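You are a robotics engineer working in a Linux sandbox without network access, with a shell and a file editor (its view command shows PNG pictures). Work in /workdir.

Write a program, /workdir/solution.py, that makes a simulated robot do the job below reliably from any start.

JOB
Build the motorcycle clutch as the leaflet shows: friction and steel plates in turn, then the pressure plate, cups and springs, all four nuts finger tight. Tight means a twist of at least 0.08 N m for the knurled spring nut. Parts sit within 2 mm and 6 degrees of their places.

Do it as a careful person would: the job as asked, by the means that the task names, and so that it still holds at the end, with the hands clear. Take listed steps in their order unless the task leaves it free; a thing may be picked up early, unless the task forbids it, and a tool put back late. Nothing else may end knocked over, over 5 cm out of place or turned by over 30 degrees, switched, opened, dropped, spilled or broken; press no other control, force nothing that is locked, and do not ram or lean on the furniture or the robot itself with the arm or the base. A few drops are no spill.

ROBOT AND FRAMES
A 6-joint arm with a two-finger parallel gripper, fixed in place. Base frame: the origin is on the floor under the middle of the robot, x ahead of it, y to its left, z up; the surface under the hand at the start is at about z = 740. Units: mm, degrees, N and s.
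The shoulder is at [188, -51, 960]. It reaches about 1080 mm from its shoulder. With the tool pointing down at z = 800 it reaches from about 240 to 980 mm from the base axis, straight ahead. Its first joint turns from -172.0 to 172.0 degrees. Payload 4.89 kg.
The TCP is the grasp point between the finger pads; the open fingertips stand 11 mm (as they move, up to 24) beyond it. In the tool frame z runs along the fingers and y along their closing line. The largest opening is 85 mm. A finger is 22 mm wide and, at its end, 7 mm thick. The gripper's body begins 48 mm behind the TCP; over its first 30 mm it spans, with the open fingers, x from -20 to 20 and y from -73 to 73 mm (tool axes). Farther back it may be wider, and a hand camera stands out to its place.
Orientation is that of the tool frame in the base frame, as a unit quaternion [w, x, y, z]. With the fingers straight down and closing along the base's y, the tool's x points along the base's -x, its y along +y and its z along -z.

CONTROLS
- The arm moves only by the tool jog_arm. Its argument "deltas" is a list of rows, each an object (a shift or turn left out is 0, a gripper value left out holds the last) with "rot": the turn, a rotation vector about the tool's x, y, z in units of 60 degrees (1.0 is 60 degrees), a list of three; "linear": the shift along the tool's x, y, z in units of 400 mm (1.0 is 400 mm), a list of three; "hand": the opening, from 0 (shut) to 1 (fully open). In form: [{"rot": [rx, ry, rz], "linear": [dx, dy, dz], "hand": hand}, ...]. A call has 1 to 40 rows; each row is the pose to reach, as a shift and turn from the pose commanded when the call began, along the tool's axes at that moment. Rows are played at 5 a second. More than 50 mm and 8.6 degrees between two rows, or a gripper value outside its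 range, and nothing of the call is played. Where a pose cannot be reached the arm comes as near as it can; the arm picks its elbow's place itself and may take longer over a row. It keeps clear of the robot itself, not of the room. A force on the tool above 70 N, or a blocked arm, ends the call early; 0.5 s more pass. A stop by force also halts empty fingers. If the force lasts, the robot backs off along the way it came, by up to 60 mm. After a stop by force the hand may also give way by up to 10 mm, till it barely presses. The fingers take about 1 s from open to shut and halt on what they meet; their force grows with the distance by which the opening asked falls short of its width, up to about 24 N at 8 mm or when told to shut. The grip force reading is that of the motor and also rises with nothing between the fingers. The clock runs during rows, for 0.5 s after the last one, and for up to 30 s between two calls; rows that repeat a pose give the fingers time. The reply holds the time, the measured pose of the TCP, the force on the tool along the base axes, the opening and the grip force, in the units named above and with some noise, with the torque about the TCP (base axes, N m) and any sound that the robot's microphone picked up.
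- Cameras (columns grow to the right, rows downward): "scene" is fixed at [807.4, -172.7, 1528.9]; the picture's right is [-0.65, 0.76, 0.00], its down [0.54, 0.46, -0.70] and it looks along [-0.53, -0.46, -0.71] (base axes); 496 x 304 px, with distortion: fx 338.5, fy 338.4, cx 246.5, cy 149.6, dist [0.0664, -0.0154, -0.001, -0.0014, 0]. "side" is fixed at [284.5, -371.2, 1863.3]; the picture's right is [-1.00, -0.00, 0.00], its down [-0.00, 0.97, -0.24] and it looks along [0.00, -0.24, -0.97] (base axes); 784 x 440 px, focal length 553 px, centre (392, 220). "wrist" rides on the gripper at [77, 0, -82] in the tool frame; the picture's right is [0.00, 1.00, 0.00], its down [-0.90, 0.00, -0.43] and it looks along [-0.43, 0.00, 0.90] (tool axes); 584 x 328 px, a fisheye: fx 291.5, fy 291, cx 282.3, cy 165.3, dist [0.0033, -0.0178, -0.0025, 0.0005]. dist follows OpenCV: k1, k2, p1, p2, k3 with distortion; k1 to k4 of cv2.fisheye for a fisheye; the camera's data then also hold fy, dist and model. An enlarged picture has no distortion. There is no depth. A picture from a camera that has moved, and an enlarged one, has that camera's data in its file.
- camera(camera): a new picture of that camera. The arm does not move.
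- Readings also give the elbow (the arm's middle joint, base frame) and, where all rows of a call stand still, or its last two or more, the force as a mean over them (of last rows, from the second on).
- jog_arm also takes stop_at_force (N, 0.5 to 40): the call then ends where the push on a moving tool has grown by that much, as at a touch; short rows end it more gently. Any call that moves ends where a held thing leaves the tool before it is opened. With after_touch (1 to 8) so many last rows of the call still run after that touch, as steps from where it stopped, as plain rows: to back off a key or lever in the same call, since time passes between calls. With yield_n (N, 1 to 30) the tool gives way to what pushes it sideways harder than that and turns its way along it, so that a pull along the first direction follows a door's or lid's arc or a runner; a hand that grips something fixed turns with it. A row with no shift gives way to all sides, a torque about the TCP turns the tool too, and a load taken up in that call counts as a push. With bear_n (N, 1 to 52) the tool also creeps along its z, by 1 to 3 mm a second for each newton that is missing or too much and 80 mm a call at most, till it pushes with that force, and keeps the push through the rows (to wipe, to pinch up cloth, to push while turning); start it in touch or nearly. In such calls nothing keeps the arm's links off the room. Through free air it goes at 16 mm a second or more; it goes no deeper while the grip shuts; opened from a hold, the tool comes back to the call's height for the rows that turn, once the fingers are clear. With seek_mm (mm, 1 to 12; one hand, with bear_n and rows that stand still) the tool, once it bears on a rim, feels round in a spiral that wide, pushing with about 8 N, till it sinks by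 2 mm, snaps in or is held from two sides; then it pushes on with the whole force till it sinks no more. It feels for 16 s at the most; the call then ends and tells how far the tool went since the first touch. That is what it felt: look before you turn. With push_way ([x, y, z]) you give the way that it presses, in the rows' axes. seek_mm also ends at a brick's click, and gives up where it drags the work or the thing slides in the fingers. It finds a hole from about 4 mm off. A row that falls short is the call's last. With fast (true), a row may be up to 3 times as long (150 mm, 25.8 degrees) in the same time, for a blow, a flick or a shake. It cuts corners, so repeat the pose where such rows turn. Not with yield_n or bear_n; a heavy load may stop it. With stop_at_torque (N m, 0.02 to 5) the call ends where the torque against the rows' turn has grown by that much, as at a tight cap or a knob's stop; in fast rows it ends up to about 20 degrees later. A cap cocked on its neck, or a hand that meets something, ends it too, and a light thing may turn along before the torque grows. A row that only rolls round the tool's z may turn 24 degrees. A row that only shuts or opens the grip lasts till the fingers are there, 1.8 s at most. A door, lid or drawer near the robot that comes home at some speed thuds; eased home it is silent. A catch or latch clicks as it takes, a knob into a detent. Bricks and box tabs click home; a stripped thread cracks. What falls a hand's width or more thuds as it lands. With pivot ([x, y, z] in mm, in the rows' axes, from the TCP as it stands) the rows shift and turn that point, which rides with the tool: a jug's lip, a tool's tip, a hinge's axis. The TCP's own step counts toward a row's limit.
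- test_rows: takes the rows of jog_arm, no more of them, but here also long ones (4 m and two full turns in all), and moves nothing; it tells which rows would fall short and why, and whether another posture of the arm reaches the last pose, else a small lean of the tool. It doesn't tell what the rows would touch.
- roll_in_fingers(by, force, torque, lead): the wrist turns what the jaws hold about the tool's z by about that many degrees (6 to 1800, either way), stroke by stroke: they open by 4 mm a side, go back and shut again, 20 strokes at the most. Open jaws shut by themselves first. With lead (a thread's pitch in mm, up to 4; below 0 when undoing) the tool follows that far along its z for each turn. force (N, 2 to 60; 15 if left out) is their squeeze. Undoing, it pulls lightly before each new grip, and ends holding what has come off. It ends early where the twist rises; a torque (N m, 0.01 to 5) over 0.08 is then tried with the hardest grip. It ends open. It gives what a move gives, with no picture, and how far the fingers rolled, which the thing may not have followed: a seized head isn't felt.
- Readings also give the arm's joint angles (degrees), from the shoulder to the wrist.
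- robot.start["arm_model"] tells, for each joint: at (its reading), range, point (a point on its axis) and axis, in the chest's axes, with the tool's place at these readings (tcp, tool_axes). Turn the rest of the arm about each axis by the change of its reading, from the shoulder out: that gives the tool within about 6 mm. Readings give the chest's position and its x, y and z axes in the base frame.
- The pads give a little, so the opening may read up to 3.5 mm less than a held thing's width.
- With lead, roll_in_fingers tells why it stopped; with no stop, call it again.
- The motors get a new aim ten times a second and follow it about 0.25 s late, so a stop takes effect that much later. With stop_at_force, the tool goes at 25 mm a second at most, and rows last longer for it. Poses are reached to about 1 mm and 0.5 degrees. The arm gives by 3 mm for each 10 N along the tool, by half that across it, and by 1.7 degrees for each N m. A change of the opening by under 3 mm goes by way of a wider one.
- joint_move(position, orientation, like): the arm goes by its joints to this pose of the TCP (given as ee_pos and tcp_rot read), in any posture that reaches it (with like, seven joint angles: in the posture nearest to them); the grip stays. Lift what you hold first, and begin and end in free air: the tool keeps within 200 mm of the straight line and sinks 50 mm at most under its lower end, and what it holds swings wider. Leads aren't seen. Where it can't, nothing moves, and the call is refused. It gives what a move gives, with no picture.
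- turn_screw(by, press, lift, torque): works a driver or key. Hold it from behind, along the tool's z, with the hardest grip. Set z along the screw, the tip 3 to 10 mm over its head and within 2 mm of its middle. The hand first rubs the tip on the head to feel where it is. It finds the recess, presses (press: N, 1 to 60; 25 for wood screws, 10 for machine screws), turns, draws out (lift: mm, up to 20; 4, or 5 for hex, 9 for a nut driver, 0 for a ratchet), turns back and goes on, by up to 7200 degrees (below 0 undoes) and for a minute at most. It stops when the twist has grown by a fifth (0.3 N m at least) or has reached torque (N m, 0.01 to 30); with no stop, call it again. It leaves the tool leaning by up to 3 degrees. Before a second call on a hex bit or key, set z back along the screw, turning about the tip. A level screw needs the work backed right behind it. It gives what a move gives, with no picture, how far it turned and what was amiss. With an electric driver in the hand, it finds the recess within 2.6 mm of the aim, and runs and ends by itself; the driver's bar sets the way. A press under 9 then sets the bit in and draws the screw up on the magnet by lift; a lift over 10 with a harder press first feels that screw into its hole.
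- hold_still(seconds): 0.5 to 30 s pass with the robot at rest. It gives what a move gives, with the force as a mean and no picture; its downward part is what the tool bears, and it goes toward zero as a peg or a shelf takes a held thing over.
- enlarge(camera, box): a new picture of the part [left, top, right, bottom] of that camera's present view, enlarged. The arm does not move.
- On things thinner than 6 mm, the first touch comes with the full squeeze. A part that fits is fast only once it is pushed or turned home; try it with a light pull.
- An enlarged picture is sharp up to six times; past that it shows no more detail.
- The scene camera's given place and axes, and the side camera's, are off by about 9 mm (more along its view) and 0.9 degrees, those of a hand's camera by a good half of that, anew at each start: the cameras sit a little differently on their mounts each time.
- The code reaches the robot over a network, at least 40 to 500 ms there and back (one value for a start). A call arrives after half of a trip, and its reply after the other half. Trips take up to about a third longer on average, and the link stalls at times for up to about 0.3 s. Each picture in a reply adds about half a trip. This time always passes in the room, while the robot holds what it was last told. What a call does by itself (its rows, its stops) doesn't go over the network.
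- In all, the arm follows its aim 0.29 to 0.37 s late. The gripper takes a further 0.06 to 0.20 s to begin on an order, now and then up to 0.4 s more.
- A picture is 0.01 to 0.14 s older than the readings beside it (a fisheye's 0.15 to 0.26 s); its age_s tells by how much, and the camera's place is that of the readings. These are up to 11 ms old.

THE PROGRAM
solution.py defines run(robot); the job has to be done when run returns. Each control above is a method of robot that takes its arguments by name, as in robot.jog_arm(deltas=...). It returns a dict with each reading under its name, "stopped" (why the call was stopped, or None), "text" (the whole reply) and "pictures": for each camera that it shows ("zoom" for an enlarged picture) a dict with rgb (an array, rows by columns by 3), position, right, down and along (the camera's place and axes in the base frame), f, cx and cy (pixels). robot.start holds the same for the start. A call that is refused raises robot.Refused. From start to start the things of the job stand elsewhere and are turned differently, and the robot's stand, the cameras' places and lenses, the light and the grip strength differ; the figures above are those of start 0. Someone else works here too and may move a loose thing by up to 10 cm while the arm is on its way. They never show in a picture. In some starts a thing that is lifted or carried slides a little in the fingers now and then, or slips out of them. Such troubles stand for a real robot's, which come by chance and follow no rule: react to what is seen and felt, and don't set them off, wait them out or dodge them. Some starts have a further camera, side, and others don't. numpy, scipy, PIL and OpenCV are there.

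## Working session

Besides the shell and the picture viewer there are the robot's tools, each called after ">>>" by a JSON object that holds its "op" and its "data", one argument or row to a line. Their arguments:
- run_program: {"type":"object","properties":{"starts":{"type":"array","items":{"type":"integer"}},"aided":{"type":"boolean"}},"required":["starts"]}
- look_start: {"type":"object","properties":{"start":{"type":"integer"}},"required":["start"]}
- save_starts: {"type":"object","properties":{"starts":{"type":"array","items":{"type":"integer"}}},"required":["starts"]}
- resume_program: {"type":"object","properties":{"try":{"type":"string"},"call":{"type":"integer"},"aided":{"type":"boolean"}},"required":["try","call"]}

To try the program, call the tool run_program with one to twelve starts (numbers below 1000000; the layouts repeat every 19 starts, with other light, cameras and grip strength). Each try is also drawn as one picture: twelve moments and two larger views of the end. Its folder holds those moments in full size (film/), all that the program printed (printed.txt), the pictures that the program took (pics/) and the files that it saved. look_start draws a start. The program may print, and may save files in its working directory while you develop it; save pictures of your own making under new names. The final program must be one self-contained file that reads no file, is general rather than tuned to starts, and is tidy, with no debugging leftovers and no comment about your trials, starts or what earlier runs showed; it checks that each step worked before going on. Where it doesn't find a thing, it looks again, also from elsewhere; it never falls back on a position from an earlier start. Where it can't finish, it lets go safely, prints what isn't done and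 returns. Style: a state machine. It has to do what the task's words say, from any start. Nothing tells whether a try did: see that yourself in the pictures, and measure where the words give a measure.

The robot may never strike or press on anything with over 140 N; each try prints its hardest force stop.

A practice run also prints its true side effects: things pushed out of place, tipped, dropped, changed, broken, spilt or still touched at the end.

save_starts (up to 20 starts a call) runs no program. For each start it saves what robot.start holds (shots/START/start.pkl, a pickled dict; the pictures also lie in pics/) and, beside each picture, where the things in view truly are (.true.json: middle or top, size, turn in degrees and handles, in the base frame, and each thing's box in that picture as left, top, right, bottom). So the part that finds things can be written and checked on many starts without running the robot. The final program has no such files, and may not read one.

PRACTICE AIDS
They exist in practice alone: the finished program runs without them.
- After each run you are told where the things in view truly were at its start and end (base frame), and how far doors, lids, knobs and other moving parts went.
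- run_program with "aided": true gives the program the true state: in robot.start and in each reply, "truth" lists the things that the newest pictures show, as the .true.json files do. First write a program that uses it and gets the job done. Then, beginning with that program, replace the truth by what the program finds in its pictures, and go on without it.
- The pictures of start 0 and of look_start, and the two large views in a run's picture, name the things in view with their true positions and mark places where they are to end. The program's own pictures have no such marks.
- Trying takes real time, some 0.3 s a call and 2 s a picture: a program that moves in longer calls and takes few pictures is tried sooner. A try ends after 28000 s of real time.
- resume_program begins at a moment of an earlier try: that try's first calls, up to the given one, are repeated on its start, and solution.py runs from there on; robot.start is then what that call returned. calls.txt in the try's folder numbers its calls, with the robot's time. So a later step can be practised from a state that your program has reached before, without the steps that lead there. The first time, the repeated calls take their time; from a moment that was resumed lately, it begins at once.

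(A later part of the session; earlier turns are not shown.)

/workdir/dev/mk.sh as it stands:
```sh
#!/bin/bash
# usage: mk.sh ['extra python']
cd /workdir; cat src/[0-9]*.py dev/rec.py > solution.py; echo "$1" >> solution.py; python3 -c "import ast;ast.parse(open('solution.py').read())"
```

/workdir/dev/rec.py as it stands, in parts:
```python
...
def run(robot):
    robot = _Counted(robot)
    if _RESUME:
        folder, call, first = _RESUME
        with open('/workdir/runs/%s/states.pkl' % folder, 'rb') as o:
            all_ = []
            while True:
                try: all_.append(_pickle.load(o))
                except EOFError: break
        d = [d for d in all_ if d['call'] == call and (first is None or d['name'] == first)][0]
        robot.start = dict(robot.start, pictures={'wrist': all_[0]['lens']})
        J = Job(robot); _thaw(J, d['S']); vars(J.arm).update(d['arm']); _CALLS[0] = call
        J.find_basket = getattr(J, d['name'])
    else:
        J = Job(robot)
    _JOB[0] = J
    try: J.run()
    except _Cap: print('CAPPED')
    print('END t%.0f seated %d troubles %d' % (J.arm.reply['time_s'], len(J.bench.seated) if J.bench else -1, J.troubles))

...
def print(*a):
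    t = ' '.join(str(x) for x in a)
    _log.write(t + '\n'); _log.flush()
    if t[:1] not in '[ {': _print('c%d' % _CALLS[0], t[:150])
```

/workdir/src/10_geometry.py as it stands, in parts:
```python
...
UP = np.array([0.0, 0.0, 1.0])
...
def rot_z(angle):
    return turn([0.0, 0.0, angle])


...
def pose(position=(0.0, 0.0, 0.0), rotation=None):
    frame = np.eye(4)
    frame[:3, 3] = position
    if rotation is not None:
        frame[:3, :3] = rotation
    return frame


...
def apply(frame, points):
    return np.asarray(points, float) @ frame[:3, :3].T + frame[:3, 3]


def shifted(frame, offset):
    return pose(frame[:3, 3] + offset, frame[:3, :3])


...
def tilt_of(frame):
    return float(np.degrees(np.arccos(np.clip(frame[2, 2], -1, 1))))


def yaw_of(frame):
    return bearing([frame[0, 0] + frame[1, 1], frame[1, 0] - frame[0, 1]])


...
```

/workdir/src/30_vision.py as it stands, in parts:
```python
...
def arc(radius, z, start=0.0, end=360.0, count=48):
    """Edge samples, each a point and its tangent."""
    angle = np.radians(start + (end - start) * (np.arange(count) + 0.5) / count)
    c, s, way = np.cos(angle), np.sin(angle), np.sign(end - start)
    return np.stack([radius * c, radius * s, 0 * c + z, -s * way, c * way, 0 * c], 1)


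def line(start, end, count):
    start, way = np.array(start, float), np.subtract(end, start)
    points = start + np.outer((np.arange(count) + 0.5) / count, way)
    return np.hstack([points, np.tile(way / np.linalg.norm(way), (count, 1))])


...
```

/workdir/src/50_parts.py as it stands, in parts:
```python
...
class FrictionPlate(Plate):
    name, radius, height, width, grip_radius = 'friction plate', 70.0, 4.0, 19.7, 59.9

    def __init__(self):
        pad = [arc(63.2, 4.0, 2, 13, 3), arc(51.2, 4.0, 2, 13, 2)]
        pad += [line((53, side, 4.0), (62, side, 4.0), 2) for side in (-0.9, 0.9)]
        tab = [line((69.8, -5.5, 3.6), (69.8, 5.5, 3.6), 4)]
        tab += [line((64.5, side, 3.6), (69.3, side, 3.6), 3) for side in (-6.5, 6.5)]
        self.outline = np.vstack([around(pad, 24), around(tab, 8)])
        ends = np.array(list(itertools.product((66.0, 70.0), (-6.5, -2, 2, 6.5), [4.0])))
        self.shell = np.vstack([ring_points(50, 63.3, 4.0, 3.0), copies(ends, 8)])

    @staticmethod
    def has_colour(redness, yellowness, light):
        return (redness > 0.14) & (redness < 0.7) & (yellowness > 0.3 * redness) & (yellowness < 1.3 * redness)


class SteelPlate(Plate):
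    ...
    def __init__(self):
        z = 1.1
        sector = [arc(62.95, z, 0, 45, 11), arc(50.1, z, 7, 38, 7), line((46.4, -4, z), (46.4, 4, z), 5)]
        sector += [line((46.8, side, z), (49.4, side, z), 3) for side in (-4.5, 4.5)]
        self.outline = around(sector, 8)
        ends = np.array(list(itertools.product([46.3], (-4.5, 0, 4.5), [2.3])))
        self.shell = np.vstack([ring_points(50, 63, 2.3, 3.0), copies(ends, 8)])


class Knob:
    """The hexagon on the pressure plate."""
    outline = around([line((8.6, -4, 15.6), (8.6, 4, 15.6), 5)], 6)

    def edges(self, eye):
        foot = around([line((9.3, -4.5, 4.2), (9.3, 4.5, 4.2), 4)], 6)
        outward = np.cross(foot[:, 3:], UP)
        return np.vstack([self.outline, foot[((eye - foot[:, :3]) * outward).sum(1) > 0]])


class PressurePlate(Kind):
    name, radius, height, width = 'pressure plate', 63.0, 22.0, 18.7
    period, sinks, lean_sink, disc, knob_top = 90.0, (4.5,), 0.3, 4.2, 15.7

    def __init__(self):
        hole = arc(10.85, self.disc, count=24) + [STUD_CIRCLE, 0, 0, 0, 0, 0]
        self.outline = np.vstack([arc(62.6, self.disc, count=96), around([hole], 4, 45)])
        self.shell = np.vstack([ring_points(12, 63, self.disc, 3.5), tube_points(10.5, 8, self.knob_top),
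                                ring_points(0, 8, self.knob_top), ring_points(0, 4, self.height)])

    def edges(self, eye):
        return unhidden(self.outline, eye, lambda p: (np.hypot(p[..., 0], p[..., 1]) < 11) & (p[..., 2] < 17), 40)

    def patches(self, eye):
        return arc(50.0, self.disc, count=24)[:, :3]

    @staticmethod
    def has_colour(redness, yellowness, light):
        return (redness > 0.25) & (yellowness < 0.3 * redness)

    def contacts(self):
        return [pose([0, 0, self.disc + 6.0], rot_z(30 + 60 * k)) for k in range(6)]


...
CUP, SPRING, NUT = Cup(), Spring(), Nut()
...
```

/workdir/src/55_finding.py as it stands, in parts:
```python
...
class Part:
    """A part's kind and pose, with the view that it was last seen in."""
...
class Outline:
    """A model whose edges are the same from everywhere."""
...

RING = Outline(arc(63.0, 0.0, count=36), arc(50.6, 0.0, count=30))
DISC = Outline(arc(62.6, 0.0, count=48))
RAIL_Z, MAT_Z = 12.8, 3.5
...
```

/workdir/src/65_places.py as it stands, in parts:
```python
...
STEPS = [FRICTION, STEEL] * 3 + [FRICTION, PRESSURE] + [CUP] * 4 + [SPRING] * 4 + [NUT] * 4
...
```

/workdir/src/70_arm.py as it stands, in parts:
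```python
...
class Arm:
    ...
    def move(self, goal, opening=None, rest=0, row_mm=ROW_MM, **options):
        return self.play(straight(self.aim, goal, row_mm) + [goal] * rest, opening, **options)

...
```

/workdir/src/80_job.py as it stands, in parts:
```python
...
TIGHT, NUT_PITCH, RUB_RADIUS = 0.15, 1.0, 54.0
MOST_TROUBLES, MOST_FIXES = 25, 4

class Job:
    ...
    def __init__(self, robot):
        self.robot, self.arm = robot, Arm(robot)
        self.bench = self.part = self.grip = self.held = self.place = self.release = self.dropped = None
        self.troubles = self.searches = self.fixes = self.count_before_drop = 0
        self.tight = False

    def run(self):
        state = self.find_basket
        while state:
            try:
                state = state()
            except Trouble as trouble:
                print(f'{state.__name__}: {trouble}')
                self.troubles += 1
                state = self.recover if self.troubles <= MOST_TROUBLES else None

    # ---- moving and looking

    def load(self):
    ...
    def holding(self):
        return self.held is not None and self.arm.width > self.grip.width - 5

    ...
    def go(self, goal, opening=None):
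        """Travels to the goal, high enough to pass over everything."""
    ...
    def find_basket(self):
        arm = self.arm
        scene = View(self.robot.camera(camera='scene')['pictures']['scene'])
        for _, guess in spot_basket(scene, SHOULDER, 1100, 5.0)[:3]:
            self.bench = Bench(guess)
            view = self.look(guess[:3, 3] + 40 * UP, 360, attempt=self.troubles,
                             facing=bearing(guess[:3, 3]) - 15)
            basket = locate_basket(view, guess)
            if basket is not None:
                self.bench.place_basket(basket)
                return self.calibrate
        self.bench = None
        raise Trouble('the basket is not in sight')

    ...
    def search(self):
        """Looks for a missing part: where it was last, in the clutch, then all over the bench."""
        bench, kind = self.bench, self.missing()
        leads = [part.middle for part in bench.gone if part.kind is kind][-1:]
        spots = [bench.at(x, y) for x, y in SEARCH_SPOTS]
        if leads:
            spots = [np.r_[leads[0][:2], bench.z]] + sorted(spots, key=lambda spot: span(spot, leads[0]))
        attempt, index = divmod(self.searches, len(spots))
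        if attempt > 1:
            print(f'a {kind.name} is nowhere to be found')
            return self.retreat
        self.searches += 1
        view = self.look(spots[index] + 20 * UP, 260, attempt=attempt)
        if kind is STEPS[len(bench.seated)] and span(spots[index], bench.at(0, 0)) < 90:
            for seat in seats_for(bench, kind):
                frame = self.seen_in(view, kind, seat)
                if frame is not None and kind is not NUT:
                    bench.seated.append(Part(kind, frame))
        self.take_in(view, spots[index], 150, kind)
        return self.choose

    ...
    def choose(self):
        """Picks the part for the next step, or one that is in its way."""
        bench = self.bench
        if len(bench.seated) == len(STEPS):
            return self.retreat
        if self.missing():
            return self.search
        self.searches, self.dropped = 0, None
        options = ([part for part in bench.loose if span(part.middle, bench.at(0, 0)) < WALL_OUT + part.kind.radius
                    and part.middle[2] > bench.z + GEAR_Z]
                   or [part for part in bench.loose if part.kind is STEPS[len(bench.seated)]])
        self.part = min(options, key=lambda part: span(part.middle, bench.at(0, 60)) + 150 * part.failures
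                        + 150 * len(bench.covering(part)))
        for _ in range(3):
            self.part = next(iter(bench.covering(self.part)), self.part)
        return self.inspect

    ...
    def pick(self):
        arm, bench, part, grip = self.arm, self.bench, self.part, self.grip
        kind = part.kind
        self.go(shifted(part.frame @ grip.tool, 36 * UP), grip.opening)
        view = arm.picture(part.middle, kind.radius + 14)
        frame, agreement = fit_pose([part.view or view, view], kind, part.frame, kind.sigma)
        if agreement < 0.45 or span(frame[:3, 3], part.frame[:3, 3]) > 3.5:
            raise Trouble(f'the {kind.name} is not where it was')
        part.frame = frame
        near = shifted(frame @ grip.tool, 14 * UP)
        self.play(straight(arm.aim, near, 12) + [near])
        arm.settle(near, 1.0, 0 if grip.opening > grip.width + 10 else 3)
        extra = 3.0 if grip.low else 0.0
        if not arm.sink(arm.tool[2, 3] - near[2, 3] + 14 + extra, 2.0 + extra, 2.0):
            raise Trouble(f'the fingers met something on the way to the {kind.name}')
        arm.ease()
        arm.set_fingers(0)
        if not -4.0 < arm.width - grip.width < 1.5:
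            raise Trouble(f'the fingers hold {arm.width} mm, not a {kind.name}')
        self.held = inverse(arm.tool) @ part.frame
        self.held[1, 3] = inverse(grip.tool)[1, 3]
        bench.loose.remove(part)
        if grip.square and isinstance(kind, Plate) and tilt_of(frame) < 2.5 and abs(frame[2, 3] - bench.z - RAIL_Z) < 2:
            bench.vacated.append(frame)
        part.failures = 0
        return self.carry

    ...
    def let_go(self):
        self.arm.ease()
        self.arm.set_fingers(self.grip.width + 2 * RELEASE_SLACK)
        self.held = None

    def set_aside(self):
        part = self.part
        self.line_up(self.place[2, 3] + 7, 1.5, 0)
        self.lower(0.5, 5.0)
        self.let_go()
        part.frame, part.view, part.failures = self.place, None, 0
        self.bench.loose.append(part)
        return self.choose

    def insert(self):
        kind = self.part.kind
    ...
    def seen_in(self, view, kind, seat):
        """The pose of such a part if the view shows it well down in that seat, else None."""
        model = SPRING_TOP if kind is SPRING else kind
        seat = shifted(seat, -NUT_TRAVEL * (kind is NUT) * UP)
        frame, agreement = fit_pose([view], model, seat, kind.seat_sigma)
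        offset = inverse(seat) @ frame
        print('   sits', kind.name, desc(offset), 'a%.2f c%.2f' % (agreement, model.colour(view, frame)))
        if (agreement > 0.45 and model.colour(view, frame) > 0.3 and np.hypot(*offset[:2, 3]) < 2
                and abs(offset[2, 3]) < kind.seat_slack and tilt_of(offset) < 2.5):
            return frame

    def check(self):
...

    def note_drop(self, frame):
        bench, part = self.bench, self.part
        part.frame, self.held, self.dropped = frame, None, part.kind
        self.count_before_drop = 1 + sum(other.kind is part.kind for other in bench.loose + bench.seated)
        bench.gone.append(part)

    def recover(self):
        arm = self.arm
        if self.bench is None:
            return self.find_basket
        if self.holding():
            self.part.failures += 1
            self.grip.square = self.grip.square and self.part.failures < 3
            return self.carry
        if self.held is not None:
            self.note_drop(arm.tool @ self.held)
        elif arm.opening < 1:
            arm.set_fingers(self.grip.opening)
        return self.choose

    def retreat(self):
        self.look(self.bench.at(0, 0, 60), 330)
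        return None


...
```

View /workdir/v/a.png

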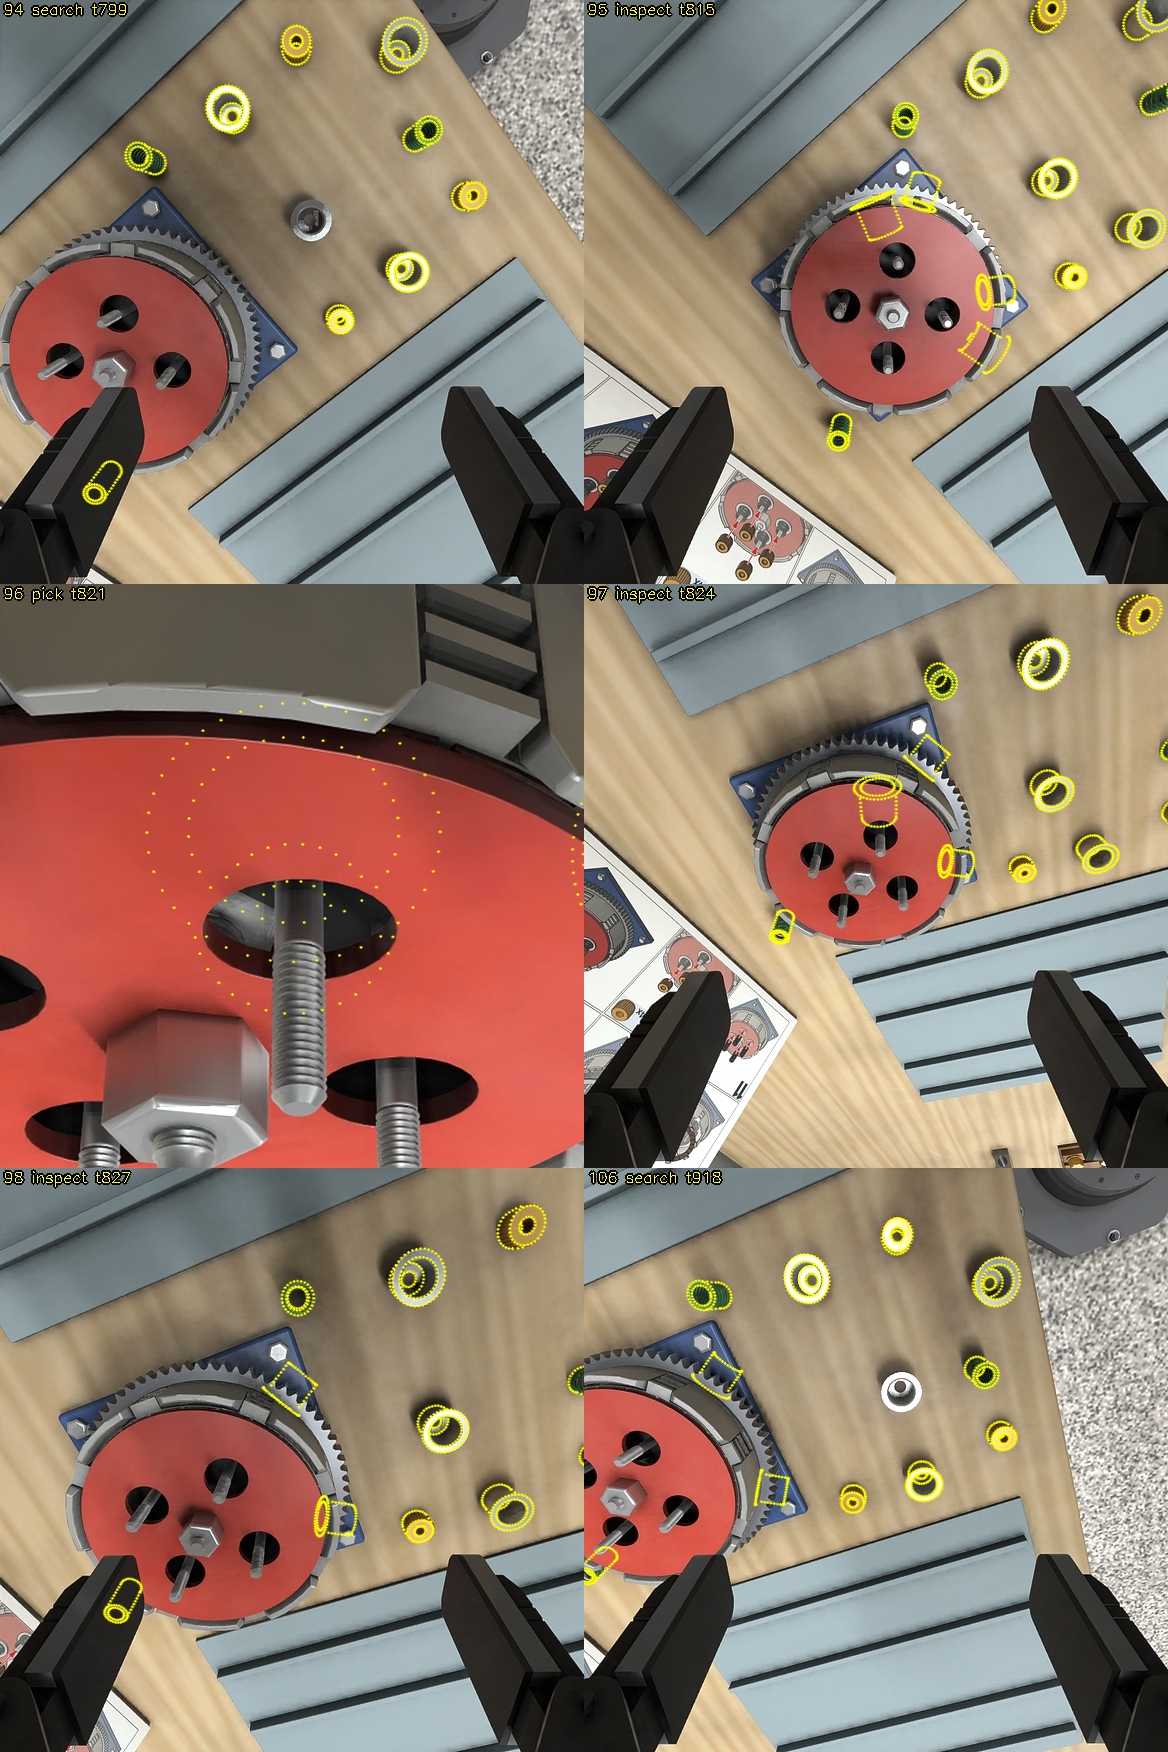

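```bash
cd /workdir; python3 - <<'E'
def sub(path, *pairs):
    s=open(path).read()
    for a,b in pairs:
        assert s.count(a)==1,(path,a,s.count(a))
        s=s.replace(a,b)
    open(path,'w').write(s)
open('dev/ed.py','w').write('''def sub(path, *pairs):
    path='/workdir/src/'+path+'.py' if '/' not in path else path
    s=open(path).read()
    for a,b in pairs:
        assert s.count(a)==1,(path,a,s.count(a))
        s=s.replace(a,b)
    open(path,'w').write(s)
''')
sub('src/50_parts.py',
("'friction plate', 70.0, 4.0, 19.7, 59.9","'friction plate', 70.1, 4.0, 19.7, 60.0"),
("pad = [arc(63.2, 4.0, 2, 13, 3), arc(51.2, 4.0, 2, 13, 2)]","pad = [arc(63.45, 4.1, 2, 13, 3), arc(51.45, 4.0, 2, 13, 2)]"),
("line((69.8, -5.5, 3.6), (69.8, 5.5, 3.6), 4)","line((70.2, -5.5, 3.7), (70.2, 5.5, 3.7), 4)"),
("line((64.5, side, 3.6), (69.3, side, 3.6), 3)","line((65.0, side, 3.7), (69.6, side, 3.7), 3)"),
("z = 1.1\n","z = self.height\n"),
("arc(62.95, z, 0, 45, 11), arc(50.1, z, 7, 38, 7), line((46.4, -4, z), (46.4, 4, z), 5)","arc(63.0, z, 0, 45, 11), arc(50.15, z, 7, 38, 7), line((46.4, -4, z), (46.4, 4, z), 5)"),
("90.0, (4.5,), 0.3, 4.2, 15.7","90.0, (4.5,), 0.3, 4.6, 16.1"),
("arc(10.85, self.disc, count=24)","arc(11.0, self.disc, count=24)"),
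("arc(62.6, self.disc, count=96)","arc(62.85, self.disc, count=96)"),
("line((8.6, -4, 15.6), (8.6, 4, 15.6), 5)","line((8.6, -4, 16.0), (8.6, 4, 16.0), 5)"),
("line((9.3, -4.5, 4.2), (9.3, 4.5, 4.2), 4)","line((9.3, -4.5, 4.6), (9.3, 4.5, 4.6), 4)"),
)
sub('src/55_finding.py',("RING = Outline(arc(63.0, 0.0, count=36), arc(50.6, 0.0, count=30))","RING = Outline(arc(63.2, 0.0, count=36), arc(50.8, 0.0, count=30))"),
("DISC = Outline(arc(62.6,","DISC = Outline(arc(62.85,"))
sub('src/80_job.py',
("MOST_TROUBLES, MOST_FIXES = 25, 4","MOST_SETBACKS, MOST_FIXES = 14, 4"),
("self.troubles = self.searches","self.setbacks = self.searches"),
("""                print(f'{state.__name__}: {trouble}')
                self.troubles += 1
                state = self.recover if self.troubles <= MOST_TROUBLES else None
""","""                print(f'{state.__name__}: {trouble}')
                self.setbacks += 1
                state = None if state == self.retreat else self.retreat if state == self.give_up else self.recover
        undone = STEPS[len(self.bench.seated) if self.bench else 0:]
        print('not done: ' + ', '.join(kind.name for kind in undone) if undone else 'the clutch is built')
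"""),
("attempt=self.troubles,","attempt=self.setbacks,"),
("""                if frame is not None and kind is not NUT:
                    bench.seated.append(Part(kind, frame))
""","""                if frame is not None and kind is not NUT:
                    self.note_seated(Part(kind, frame))
"""),
("""        if len(bench.seated) == len(STEPS):
            return self.retreat
""","""        if len(bench.seated) == len(STEPS) or self.setbacks > MOST_SETBACKS:
            return self.retreat
"""),
("""        self.bench.loose.append(part)
        return self.choose
""","""        self.bench.loose.append(part)
        self.setbacks += 1
        return self.choose
"""),
("""tilt_of(offset) < 2.5):
            return frame
""","""tilt_of(offset) < 2.5):
            return pose([*frame[:2, 3], seat[2, 3]], rot_z(yaw_of(frame)))
"""),
("""                part.frame = frame
                bench.seated.append(part)
                return self.choose
""","""                self.note_seated(Part(kind, frame))
                return self.choose
"""),
("""    def note_drop(self, frame):""","""    def note_seated(self, part):
        self.bench.seated.append(part)
        self.setbacks = 0

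    def note_drop(self, frame):"""),
("""        if self.bench is None:
            return self.find_basket
        if self.holding():
            self.part.failures += 1
""","""        if self.bench is None:
            return self.find_basket if self.setbacks <= MOST_SETBACKS else None
        if self.holding():
            if self.setbacks > MOST_SETBACKS:
                return self.give_up
            self.part.failures += 1
"""),
("""    def retreat(self):""","""    def give_up(self):
        \"\"\"Lowers the part till it rests on something, and lets go.\"\"\"
        underside = apply(self.arm.tool @ self.held, self.part.kind.shell)[:, 2].min()
        self.arm.move(shifted(self.arm.aim, (self.bench.z - underside) * UP), row_mm=4, stop_at_force=4)
        self.let_go()
        return self.retreat

    def retreat(self):"""),
)
sub('dev/rec.py',("J.troubles","J.setbacks"))
E
dev/mk.sh
```

```text
(no output)
```

>>> {"op": "run_program", "data": {
  "starts": [9,10,11,12],
  "aided": true
}}

```text
start 9: the program ran to its end; ended at 1823 s after 691 calls; force stops 0; side effects: none; picture: runs/018_start9/film.png
truly, at the start (base frame, mm): friction plate middle [545.0, -577.0, 755.0], turned -180.0 degrees; steel clutch plate middle [166.0, -578.0, 754.0], turned -178.0 degrees; friction plate middle [545.0, -747.0, 755.0], turned 176.0 degrees; steel clutch plate middle [165.0, -747.0, 754.0], turned 178.0 degrees; friction plate middle [732.0, -548.0, 753.0], turned -176.0 degrees; steel clutch plate middle [-5.0, -577.0, 754.0], turned -179.0 degrees; friction plate middle [715.0, -747.0, 755.0], turned 177.0 degrees; pressure plate middle [149.0, -599.0, 766.0], turned 96.0 degrees; spring cup middle [422.0, -628.0, 750.0],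 turned -175.0 degrees; clutch spring middle [281.0, -656.0, 755.0], turned -110.0 degrees; spring cup middle [351.0, -620.0, 750.0], turned -79.0 degrees; clutch spring middle [454.0, -864.0, 755.0], turned 124.0 degrees; spring cup middle [567.0, -478.0, 750.0], turned -73.0 degrees; clutch spring middle [65.0, -480.0, 755.0], turned -156.0 degrees; spring cup middle [383.0, -569.0, 750.0], turned -84.0 degrees; clutch spring middle [278.0, -616.0, 755.0], turned 21.0 degrees
truly, at the end (base frame, mm): friction plate middle [355.0, -741.0, 780.0], turned -180.0 degrees; steel clutch plate middle [355.0, -740.0, 790.0], turned -180.0 degrees; friction plate middle [355.0, -740.0, 774.0], turned -180.0 degrees; steel clutch plate middle [354.0, -740.0, 777.0], turned -180.0 degrees; friction plate middle [355.0, -740.0, 793.0], turned 135.0 degrees; friction plate middle [355.0, -740.0, 787.0], turned 180.0 degrees; pressure plate middle [355.0, -740.0, 806.0], turned 179.0 degrees; spring cup middle [334.0, -761.0, 791.0], turned 169.0 degrees; clutch spring middle [334.0, -717.0, 798.0], turned -110.0 degrees; spring cup middle [377.0, -718.0, 791.0], turned -81.0 degrees; clutch spring middle [377.0, -718.0, 798.0], turned 169.0 degrees; spring cup middle [377.0, -762.0, 791.0], turned -116.0 degrees; clutch spring middle [334.0, -761.0, 798.0], turned -172.0 degrees; spring cup middle [334.0, -717.0, 791.0], turned -142.0 degrees; clutch spring middle [377.0, -762.0, 798.0], turned 23.0 degrees; knurled spring nut middle [377.0, -762.0, 820.0], turned -17.0 degrees
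c420 insert: the cup does not go down to its place
c691 the clutch is built
c691 END t1823 seated 20 troubles 0

start 10: the program ran to its end; ended at 1679 s after 649 calls; force stops 0; side effects: none; picture: runs/018_start10/film.png
truly, at the start (base frame, mm): friction plate middle [495.0, -527.0, 755.0], turned -180.0 degrees; steel clutch plate middle [115.0, -527.0, 754.0], turned -177.0 degrees; friction plate middle [495.0, -697.0, 755.0], turned 176.0 degrees; steel clutch plate middle [115.0, -697.0, 754.0], turned 178.0 degrees; friction plate middle [665.0, -527.0, 755.0], turned -175.0 degrees; steel clutch plate middle [-54.0, -526.0, 754.0], turned -179.0 degrees; friction plate middle [665.0, -697.0, 755.0], turned 177.0 degrees; pressure plate middle [-112.0, -546.0, 766.0], turned 58.0 degrees; spring cup middle [276.0, -588.0, 750.0], turned -145.0 degrees; clutch spring middle [388.0, -643.0, 755.0], turned -110.0 degrees; spring cup middle [326.0, -561.0, 750.0], turned -95.0 degrees; clutch spring middle [314.0, -492.0, 755.0], turned -144.0 degrees; spring cup middle [224.0, -451.0, 750.0], turned -26.0 degrees; clutch spring middle [228.0, -582.0, 755.0], turned 154.0 degrees; spring cup middle [212.0, -649.0, 750.0], turned 25.0 degrees; clutch spring middle [388.0, -515.0, 755.0], turned 69.0 degrees
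truly, at the end (base frame, mm): friction plate middle [305.0, -690.0, 780.0], turned -180.0 degrees; steel clutch plate middle [305.0, -690.0, 784.0], turned -180.0 degrees; friction plate middle [305.0, -690.0, 774.0], turned -180.0 degrees; steel clutch plate middle [304.0, -690.0, 777.0], turned 180.0 degrees; friction plate middle [305.0, -690.0, 793.0], turned 180.0 degrees; steel clutch plate middle [305.0, -690.0, 790.0], turned 180.0 degrees; friction plate middle [305.0, -689.0, 787.0], turned 180.0 degrees; pressure plate middle [305.0, -690.0, 806.0], turned 90.0 degrees; spring cup middle [283.0, -668.0, 791.0], turned -143.0 degrees; clutch spring middle [327.0, -668.0, 798.0], turned -110.0 degrees; spring cup middle [326.0, -712.0, 791.0], turned -95.0 degrees; clutch spring middle [326.0, -712.0, 798.0], turned -144.0 degrees; spring cup middle [284.0, -712.0, 791.0], turned -11.0 degrees; clutch spring middle [283.0, -668.0, 798.0], turned 123.0 degrees; spring cup middle [327.0, -668.0, 791.0], turned 53.0 degrees; clutch spring middle [283.0, -713.0, 798.0], turned 115.0 degrees
c404 pick: the cup is not where it was
c649 the clutch is built
c649 END t1679 seated 20 troubles 0

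start 11: the program ran to its end; ended at 1736 s after 627 calls; force stops 0; side effects: none; picture: runs/018_start11/film.png
truly, at the start (base frame, mm): friction plate middle [445.0, -577.0, 755.0], turned 180.0 degrees; steel clutch plate middle [65.0, -577.0, 754.0], turned -177.0 degrees; friction plate middle [445.0, -747.0, 755.0], turned 176.0 degrees; steel clutch plate middle [65.0, -747.0, 754.0], turned 178.0 degrees; friction plate middle [615.0, -577.0, 755.0], turned -175.0 degrees; steel clutch plate middle [-105.0, -577.0, 754.0], turned -179.0 degrees; friction plate middle [615.0, -747.0, 755.0], turned 177.0 degrees; pressure plate middle [-175.0, -770.0, 760.0], turned -39.0 degrees; spring cup middle [217.0, -648.0, 750.0], turned 171.0 degrees; clutch spring middle [358.0, -480.0, 755.0], turned 11.0 degrees; spring cup middle [144.0, -847.0, 750.0], turned 142.0 degrees; clutch spring middle [497.0, -479.0, 755.0], turned -84.0 degrees; spring cup middle [308.0, -583.0, 750.0], turned -153.0 degrees; clutch spring middle [321.0, -628.0, 755.0], turned -33.0 degrees; spring cup middle [223.0, -581.0, 750.0], turned 63.0 degrees; clutch spring middle [139.0, -480.0, 755.0], turned -141.0 degrees
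truly, at the end (base frame, mm): friction plate middle [255.0, -740.0, 780.0], turned 180.0 degrees; steel clutch plate middle [255.0, -741.0, 784.0], turned -180.0 degrees; friction plate middle [255.0, -740.0, 774.0], turned 180.0 degrees; steel clutch plate middle [255.0, -740.0, 777.0], turned 179.0 degrees; friction plate middle [255.0, -740.0, 793.0], turned -180.0 degrees; steel clutch plate middle [255.0, -741.0, 790.0], turned 180.0 degrees; friction plate middle [255.0, -740.0, 787.0], turned -180.0 degrees; pressure plate middle [254.0, -740.0, 806.0], turned 0.0 degrees; spring cup middle [232.0, -718.0, 791.0], turned 171.0 degrees; clutch spring middle [232.0, -761.0, 798.0], turned -4.0 degrees; spring cup middle [233.0, -761.0, 791.0], turned 143.0 degrees; clutch spring middle [276.0, -762.0, 798.0], turned -99.0 degrees; spring cup middle [276.0, -718.0, 791.0], turned 176.0 degrees; clutch spring middle [276.0, -718.0, 798.0], turned -48.0 degrees; spring cup middle [276.0, -762.0, 791.0], turned 64.0 degrees; clutch spring middle [232.0, -718.0, 798.0], turned -113.0 degrees
c486 check: the spring does not sit in its place
c627 the clutch is built
c627 END t1735 seated 20 troubles 0

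start 12: the program ran to its end; ended at 1820 s after 780 calls; force stops 0; side effects: none; picture: runs/018_start12/film.png
truly, at the start (base frame, mm): friction plate middle [495.0, -577.0, 755.0], turned 180.0 degrees; steel clutch plate middle [115.0, -577.0, 754.0], turned -177.0 degrees; friction plate middle [495.0, -747.0, 755.0], turned 176.0 degrees; steel clutch plate middle [115.0, -747.0, 754.0], turned 178.0 degrees; friction plate middle [681.0, -580.0, 755.0], turned -177.0 degrees; steel clutch plate middle [-45.0, -583.0, 754.0], turned 178.0 degrees; friction plate middle [665.0, -747.0, 755.0], turned 177.0 degrees; pressure plate middle [162.0, -818.0, 762.0], turned 139.0 degrees; spring cup middle [281.0, -639.0, 750.0], turned 56.0 degrees; clutch spring middle [299.0, -568.0, 755.0], turned 129.0 degrees; spring cup middle [332.0, -631.0, 750.0], turned 162.0 degrees; clutch spring middle [222.0, -681.0, 755.0], turned -144.0 degrees; spring cup middle [364.0, -491.0, 750.0], turned 159.0 degrees; clutch spring middle [380.0, -646.0, 755.0], turned -94.0 degrees; spring cup middle [216.0, -526.0, 750.0], turned -130.0 degrees; clutch spring middle [212.0, -606.0, 755.0], turned 96.0 degrees
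truly, at the end (base frame, mm): friction plate middle [305.0, -740.0, 780.0], turned 180.0 degrees; steel clutch plate middle [305.0, -740.0, 777.0], turned -180.0 degrees; friction plate middle [305.0, -740.0, 774.0], turned -180.0 degrees; steel clutch plate middle [305.0, -740.0, 784.0], turned -180.0 degrees; friction plate middle [305.0, -740.0, 793.0], turned -180.0 degrees; steel clutch plate middle [305.0, -740.0, 790.0], turned -180.0 degrees; friction plate middle [305.0, -740.0, 787.0], turned -180.0 degrees; pressure plate middle [305.0, -739.0, 806.0], turned 91.0 degrees; spring cup middle [283.0, -718.0, 791.0], turned 56.0 degrees; clutch spring middle [328.0, -761.0, 798.0], turned 131.0 degrees; spring cup middle [328.0, -761.0, 791.0], turned 162.0 degrees; clutch spring middle [282.0, -718.0, 798.0], turned -143.0 degrees; spring cup middle [326.0, -717.0, 791.0], turned 144.0 degrees; clutch spring middle [326.0, -717.0, 798.0], turned -124.0 degrees; spring cup middle [283.0, -760.0, 791.0], turned -159.0 degrees; clutch spring middle [284.0, -760.0, 798.0], turned 126.0 degrees
c780 the clutch is built
c780 END t1820 seated 20 troubles 0
```

```bash
cd /workdir; for s in 9 10 11 12; do echo "== $s"; grep -E "sits (cup|spring|nut)|^\{|lowered False|caught" runs/018_start$s/log.txt | sed -e 's/   sits//' | cut -c1-60 | grep -v '^{' | paste - - - | cut -c1-200;  done; grep '^{' runs/018_start9/log.txt | cut -c1-420 | head -7
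```

```text
== 9
 cup (0.3 -0.3 0.8 y-0.0 t0.0) a0.80 c1.00	 cup (0.7 -0.2 0.8 y-0.0 t0.2) a0.79 c1.00	   lowered False [-1.14 -0.57 12.65] [1.6 0.8 0.4]
 cup (-0.3 1.6 0.4 y-0.0 t0.3) a0.80 c0.97	 cup (0.0 -0.8 0.6 y-0.0 t0.1) a0.79 c0.97	 spring (0.6 0.7 -0.7 y0.0 t0.2) a0.60 c1.00
 spring (0.6 0.9 0.8 y-0.0 t0.3) a0.68 c1.00	 spring (-0.1 0.4 0.2 y-0.0 t0.1) a0.78 c1.00	 spring (-0.2 1.1 -2.0 y-0.0 t0.3) a0.64 c1.00
 nut (0.1 -0.1 0.3 y0.0 t0.1) a0.80 c0.67	 nut (0.1 0.0 -0.1 y0.0 t0.0) a0.88 c0.48	 nut (0.2 -0.0 -0.8 y-0.0 t0.0) a0.94 c0.71
 nut (-0.1 0.1 -0.9 y-0.0 t0.0) a0.85 c0.75		
== 10
 cup (-0.2 -0.7 1.1 y-0.0 t0.2) a0.78 c0.91	 cup (-0.6 0.1 0.3 y-0.0 t0.3) a0.70 c0.96	 cup (-0.1 0.2 1.3 y0.0 t0.3) a0.77 c0.96
 cup (-0.0 -0.7 1.3 y-0.0 t0.3) a0.76 c1.00	 spring (-0.3 0.1 -0.0 y-0.0 t0.1) a0.71 c0.88	 spring (-0.5 0.0 -0.9 y-0.0 t0.1) a0.66 c1.00
 spring (-0.1 -0.1 -1.0 y0.0 t0.0) a0.62 c0.88	 spring (-0.6 0.1 2.2 y-0.0 t0.2) a0.52 c1.00	 nut (0.1 0.1 0.5 y-0.0 t0.1) a0.86 c0.67
 nut (0.1 0.1 0.6 y-0.0 t0.0) a0.77 c0.71	 nut (0.1 0.2 -1.3 y-0.0 t0.1) a0.88 c0.96	 nut (-0.1 0.1 -0.2 y-0.0 t0.0) a0.75 c0.96
== 11
 cup (-0.6 -0.1 0.5 y0.0 t0.1) a0.79 c1.00	 cup (-0.3 0.1 0.4 y-0.0 t0.1) a0.80 c0.97	 cup (-0.7 0.2 0.6 y-0.0 t0.2) a0.80 c0.97
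 cup (0.5 -0.2 0.4 y-0.0 t0.1) a0.80 c0.97	 spring (-0.3 -0.0 -1.4 y0.0 t0.1) a0.70 c1.00	 spring (-1.0 0.8 0.2 y0.0 t0.3) a0.70 c1.00
 spring (0.3 0.0 4.5 y-0.0 t0.1) a0.66 c1.00	 spring (0.4 0.3 4.7 y-0.0 t0.1) a0.60 c1.00	 spring (-0.3 1.3 0.4 y-0.0 t0.3) a0.72 c1.00
 spring (-0.5 -0.6 0.1 y-0.0 t0.2) a0.42 c0.00	 spring (-0.3 -0.1 -1.0 y0.0 t0.1) a0.72 c1.00	 nut (0.1 -0.1 -0.3 y0.0 t0.0) a0.85 c0.04
 nut (0.1 0.2 -0.7 y0.0 t0.0) a0.91 c0.67	 nut (0.1 -0.2 -1.4 y-0.0 t0.0) a0.90 c0.33	 nut (0.2 -0.1 -0.6 y-0.0 t0.0) a0.85 c0.71
 nut (-0.0 -0.0 -0.5 y-0.0 t0.0) a0.91 c0.79		
== 12
   caught (0.2 0.0 47.3 y-0.1 t10.3) 0.5655663738186912	 cup (-0.2 -1.0 -0.2 y-0.0 t0.1) a0.75 c1.00	 cup (0.1 0.3 0.5 y-0.0 t0.2) a0.82 c0.97
 cup (-0.3 1.4 0.5 y-0.0 t0.3) a0.76 c0.97	 cup (-0.5 -0.2 0.8 y-0.0 t0.1) a0.81 c1.00	 spring (-0.1 -0.7 -1.2 y-0.0 t0.2) a0.60 c0.94
 spring (-0.7 -0.8 1.3 y-0.0 t0.3) a0.72 c1.00	 spring (1.0 0.6 -0.0 y0.0 t0.3) a0.74 c1.00	 spring (0.3 0.2 -1.1 y0.0 t0.1) a0.72 c1.00
 nut (-0.1 0.0 -0.5 y-0.0 t0.1) a0.89 c0.00	 nut (-0.1 0.2 -0.6 y-0.0 t0.1) a0.88 c0.96	 nut (0.2 0.1 -0.9 y-0.0 t0.0) a0.90 c0.38
 nut (0.0 0.3 -0.9 y-0.0 t0.0) a0.88 c0.75	 nut (0.1 0.2 -1.1 y-0.0 t0.1) a0.85 c0.68	
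{'stopped': None, 'time_s': 1147.0, 'ee_pos': [332.6, -718.1, 850.0], 'contact_force': [0.7, -0.4, 0.0], 'mean force': [0.48, -0.47, 0.01], 'ft_torque': [-0.02, 0.01, 0.01], 'grip_width': 28.5, 'grip_force': 0.0, 'fingers rolled': 1010.0, 'strokes': 7}
{'stopped': None, 'time_s': 1208.0, 'ee_pos': [332.8, -718.4, 848.2], 'contact_force': [-1.2, -0.2, -0.3], 'mean force': [0.08, 0.04, -0.11], 'ft_torque': [0.0, 0.03, 0.01], 'grip_width': 28.5, 'grip_force': 0.0, 'fingers rolled': 900.0, 'strokes': 6}
{'stopped': 'the twist at the wrist rose to the torque asked for', 'time_s': 1247.7, 'ee_pos': [333.0, -718.1, 847.9], 'contact_force': [0.8, 1.1, 0.8], 'mean force': [-0.12, 0.01, -0.03], 'ft_torque': [-0.03, 0.02, 0.03], 'grip_width': 28.5, 'grip_force': 0.1, 'fingers rolled': 260.0, 'strokes': 4}
{'stopped': None, 'time_s': 1343.5, 'ee_pos': [377.0, -719.0, 848.6], 'contact_force': [-0.6, 0.1, 0.2], 'mean force': [-0.2, 0.08, 0.13], 'ft_torque': [0.0, -0.03, -0.04], 'grip_width': 29.1, 'grip_force': 0.0, 'fingers rolled': 1040.0, 'strokes': 7}
{'stopped': None, 'time_s': 1404.5, 'ee_pos': [376.9, -718.5, 846.5], 'contact_force': [0.5, -0.4, -0.4], 'mean force': [-0.07, 0.01, -0.1], 'ft_torque': [-0.04, -0.02, -0.01], 'grip_width': 29.1, 'grip_force': 0.0, 'fingers rolled': 900.0, 'strokes': 6}
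{'stopped': 'the twist at the wrist rose to the torque asked for', 'time_s': 1439.4, 'ee_pos': [376.1, -717.6, 846.7], 'contact_force': [-0.6, 0.7, -0.4], 'mean force': [0.1, -0.15, -0.04], 'ft_torque': [0.0, 0.02, -0.01], 'grip_width': 28.6, 'grip_force': 0.0, 'fingers rolled': 234.0, 'strokes': 4}
{'stopped': None, 'time_s': 1538.0, 'ee_pos': [332.6, -761.6, 848.2], 'contact_force': [-1.0, 0.6, 0.0], 'mean force': [0.16, -0.01, 0.01], 'ft_torque': [-0.02, 0.01, -0.01], 'grip_width': 28.4, 'grip_force': 0.0, 'fingers rolled': 1150.0, 'strokes': 7}
```

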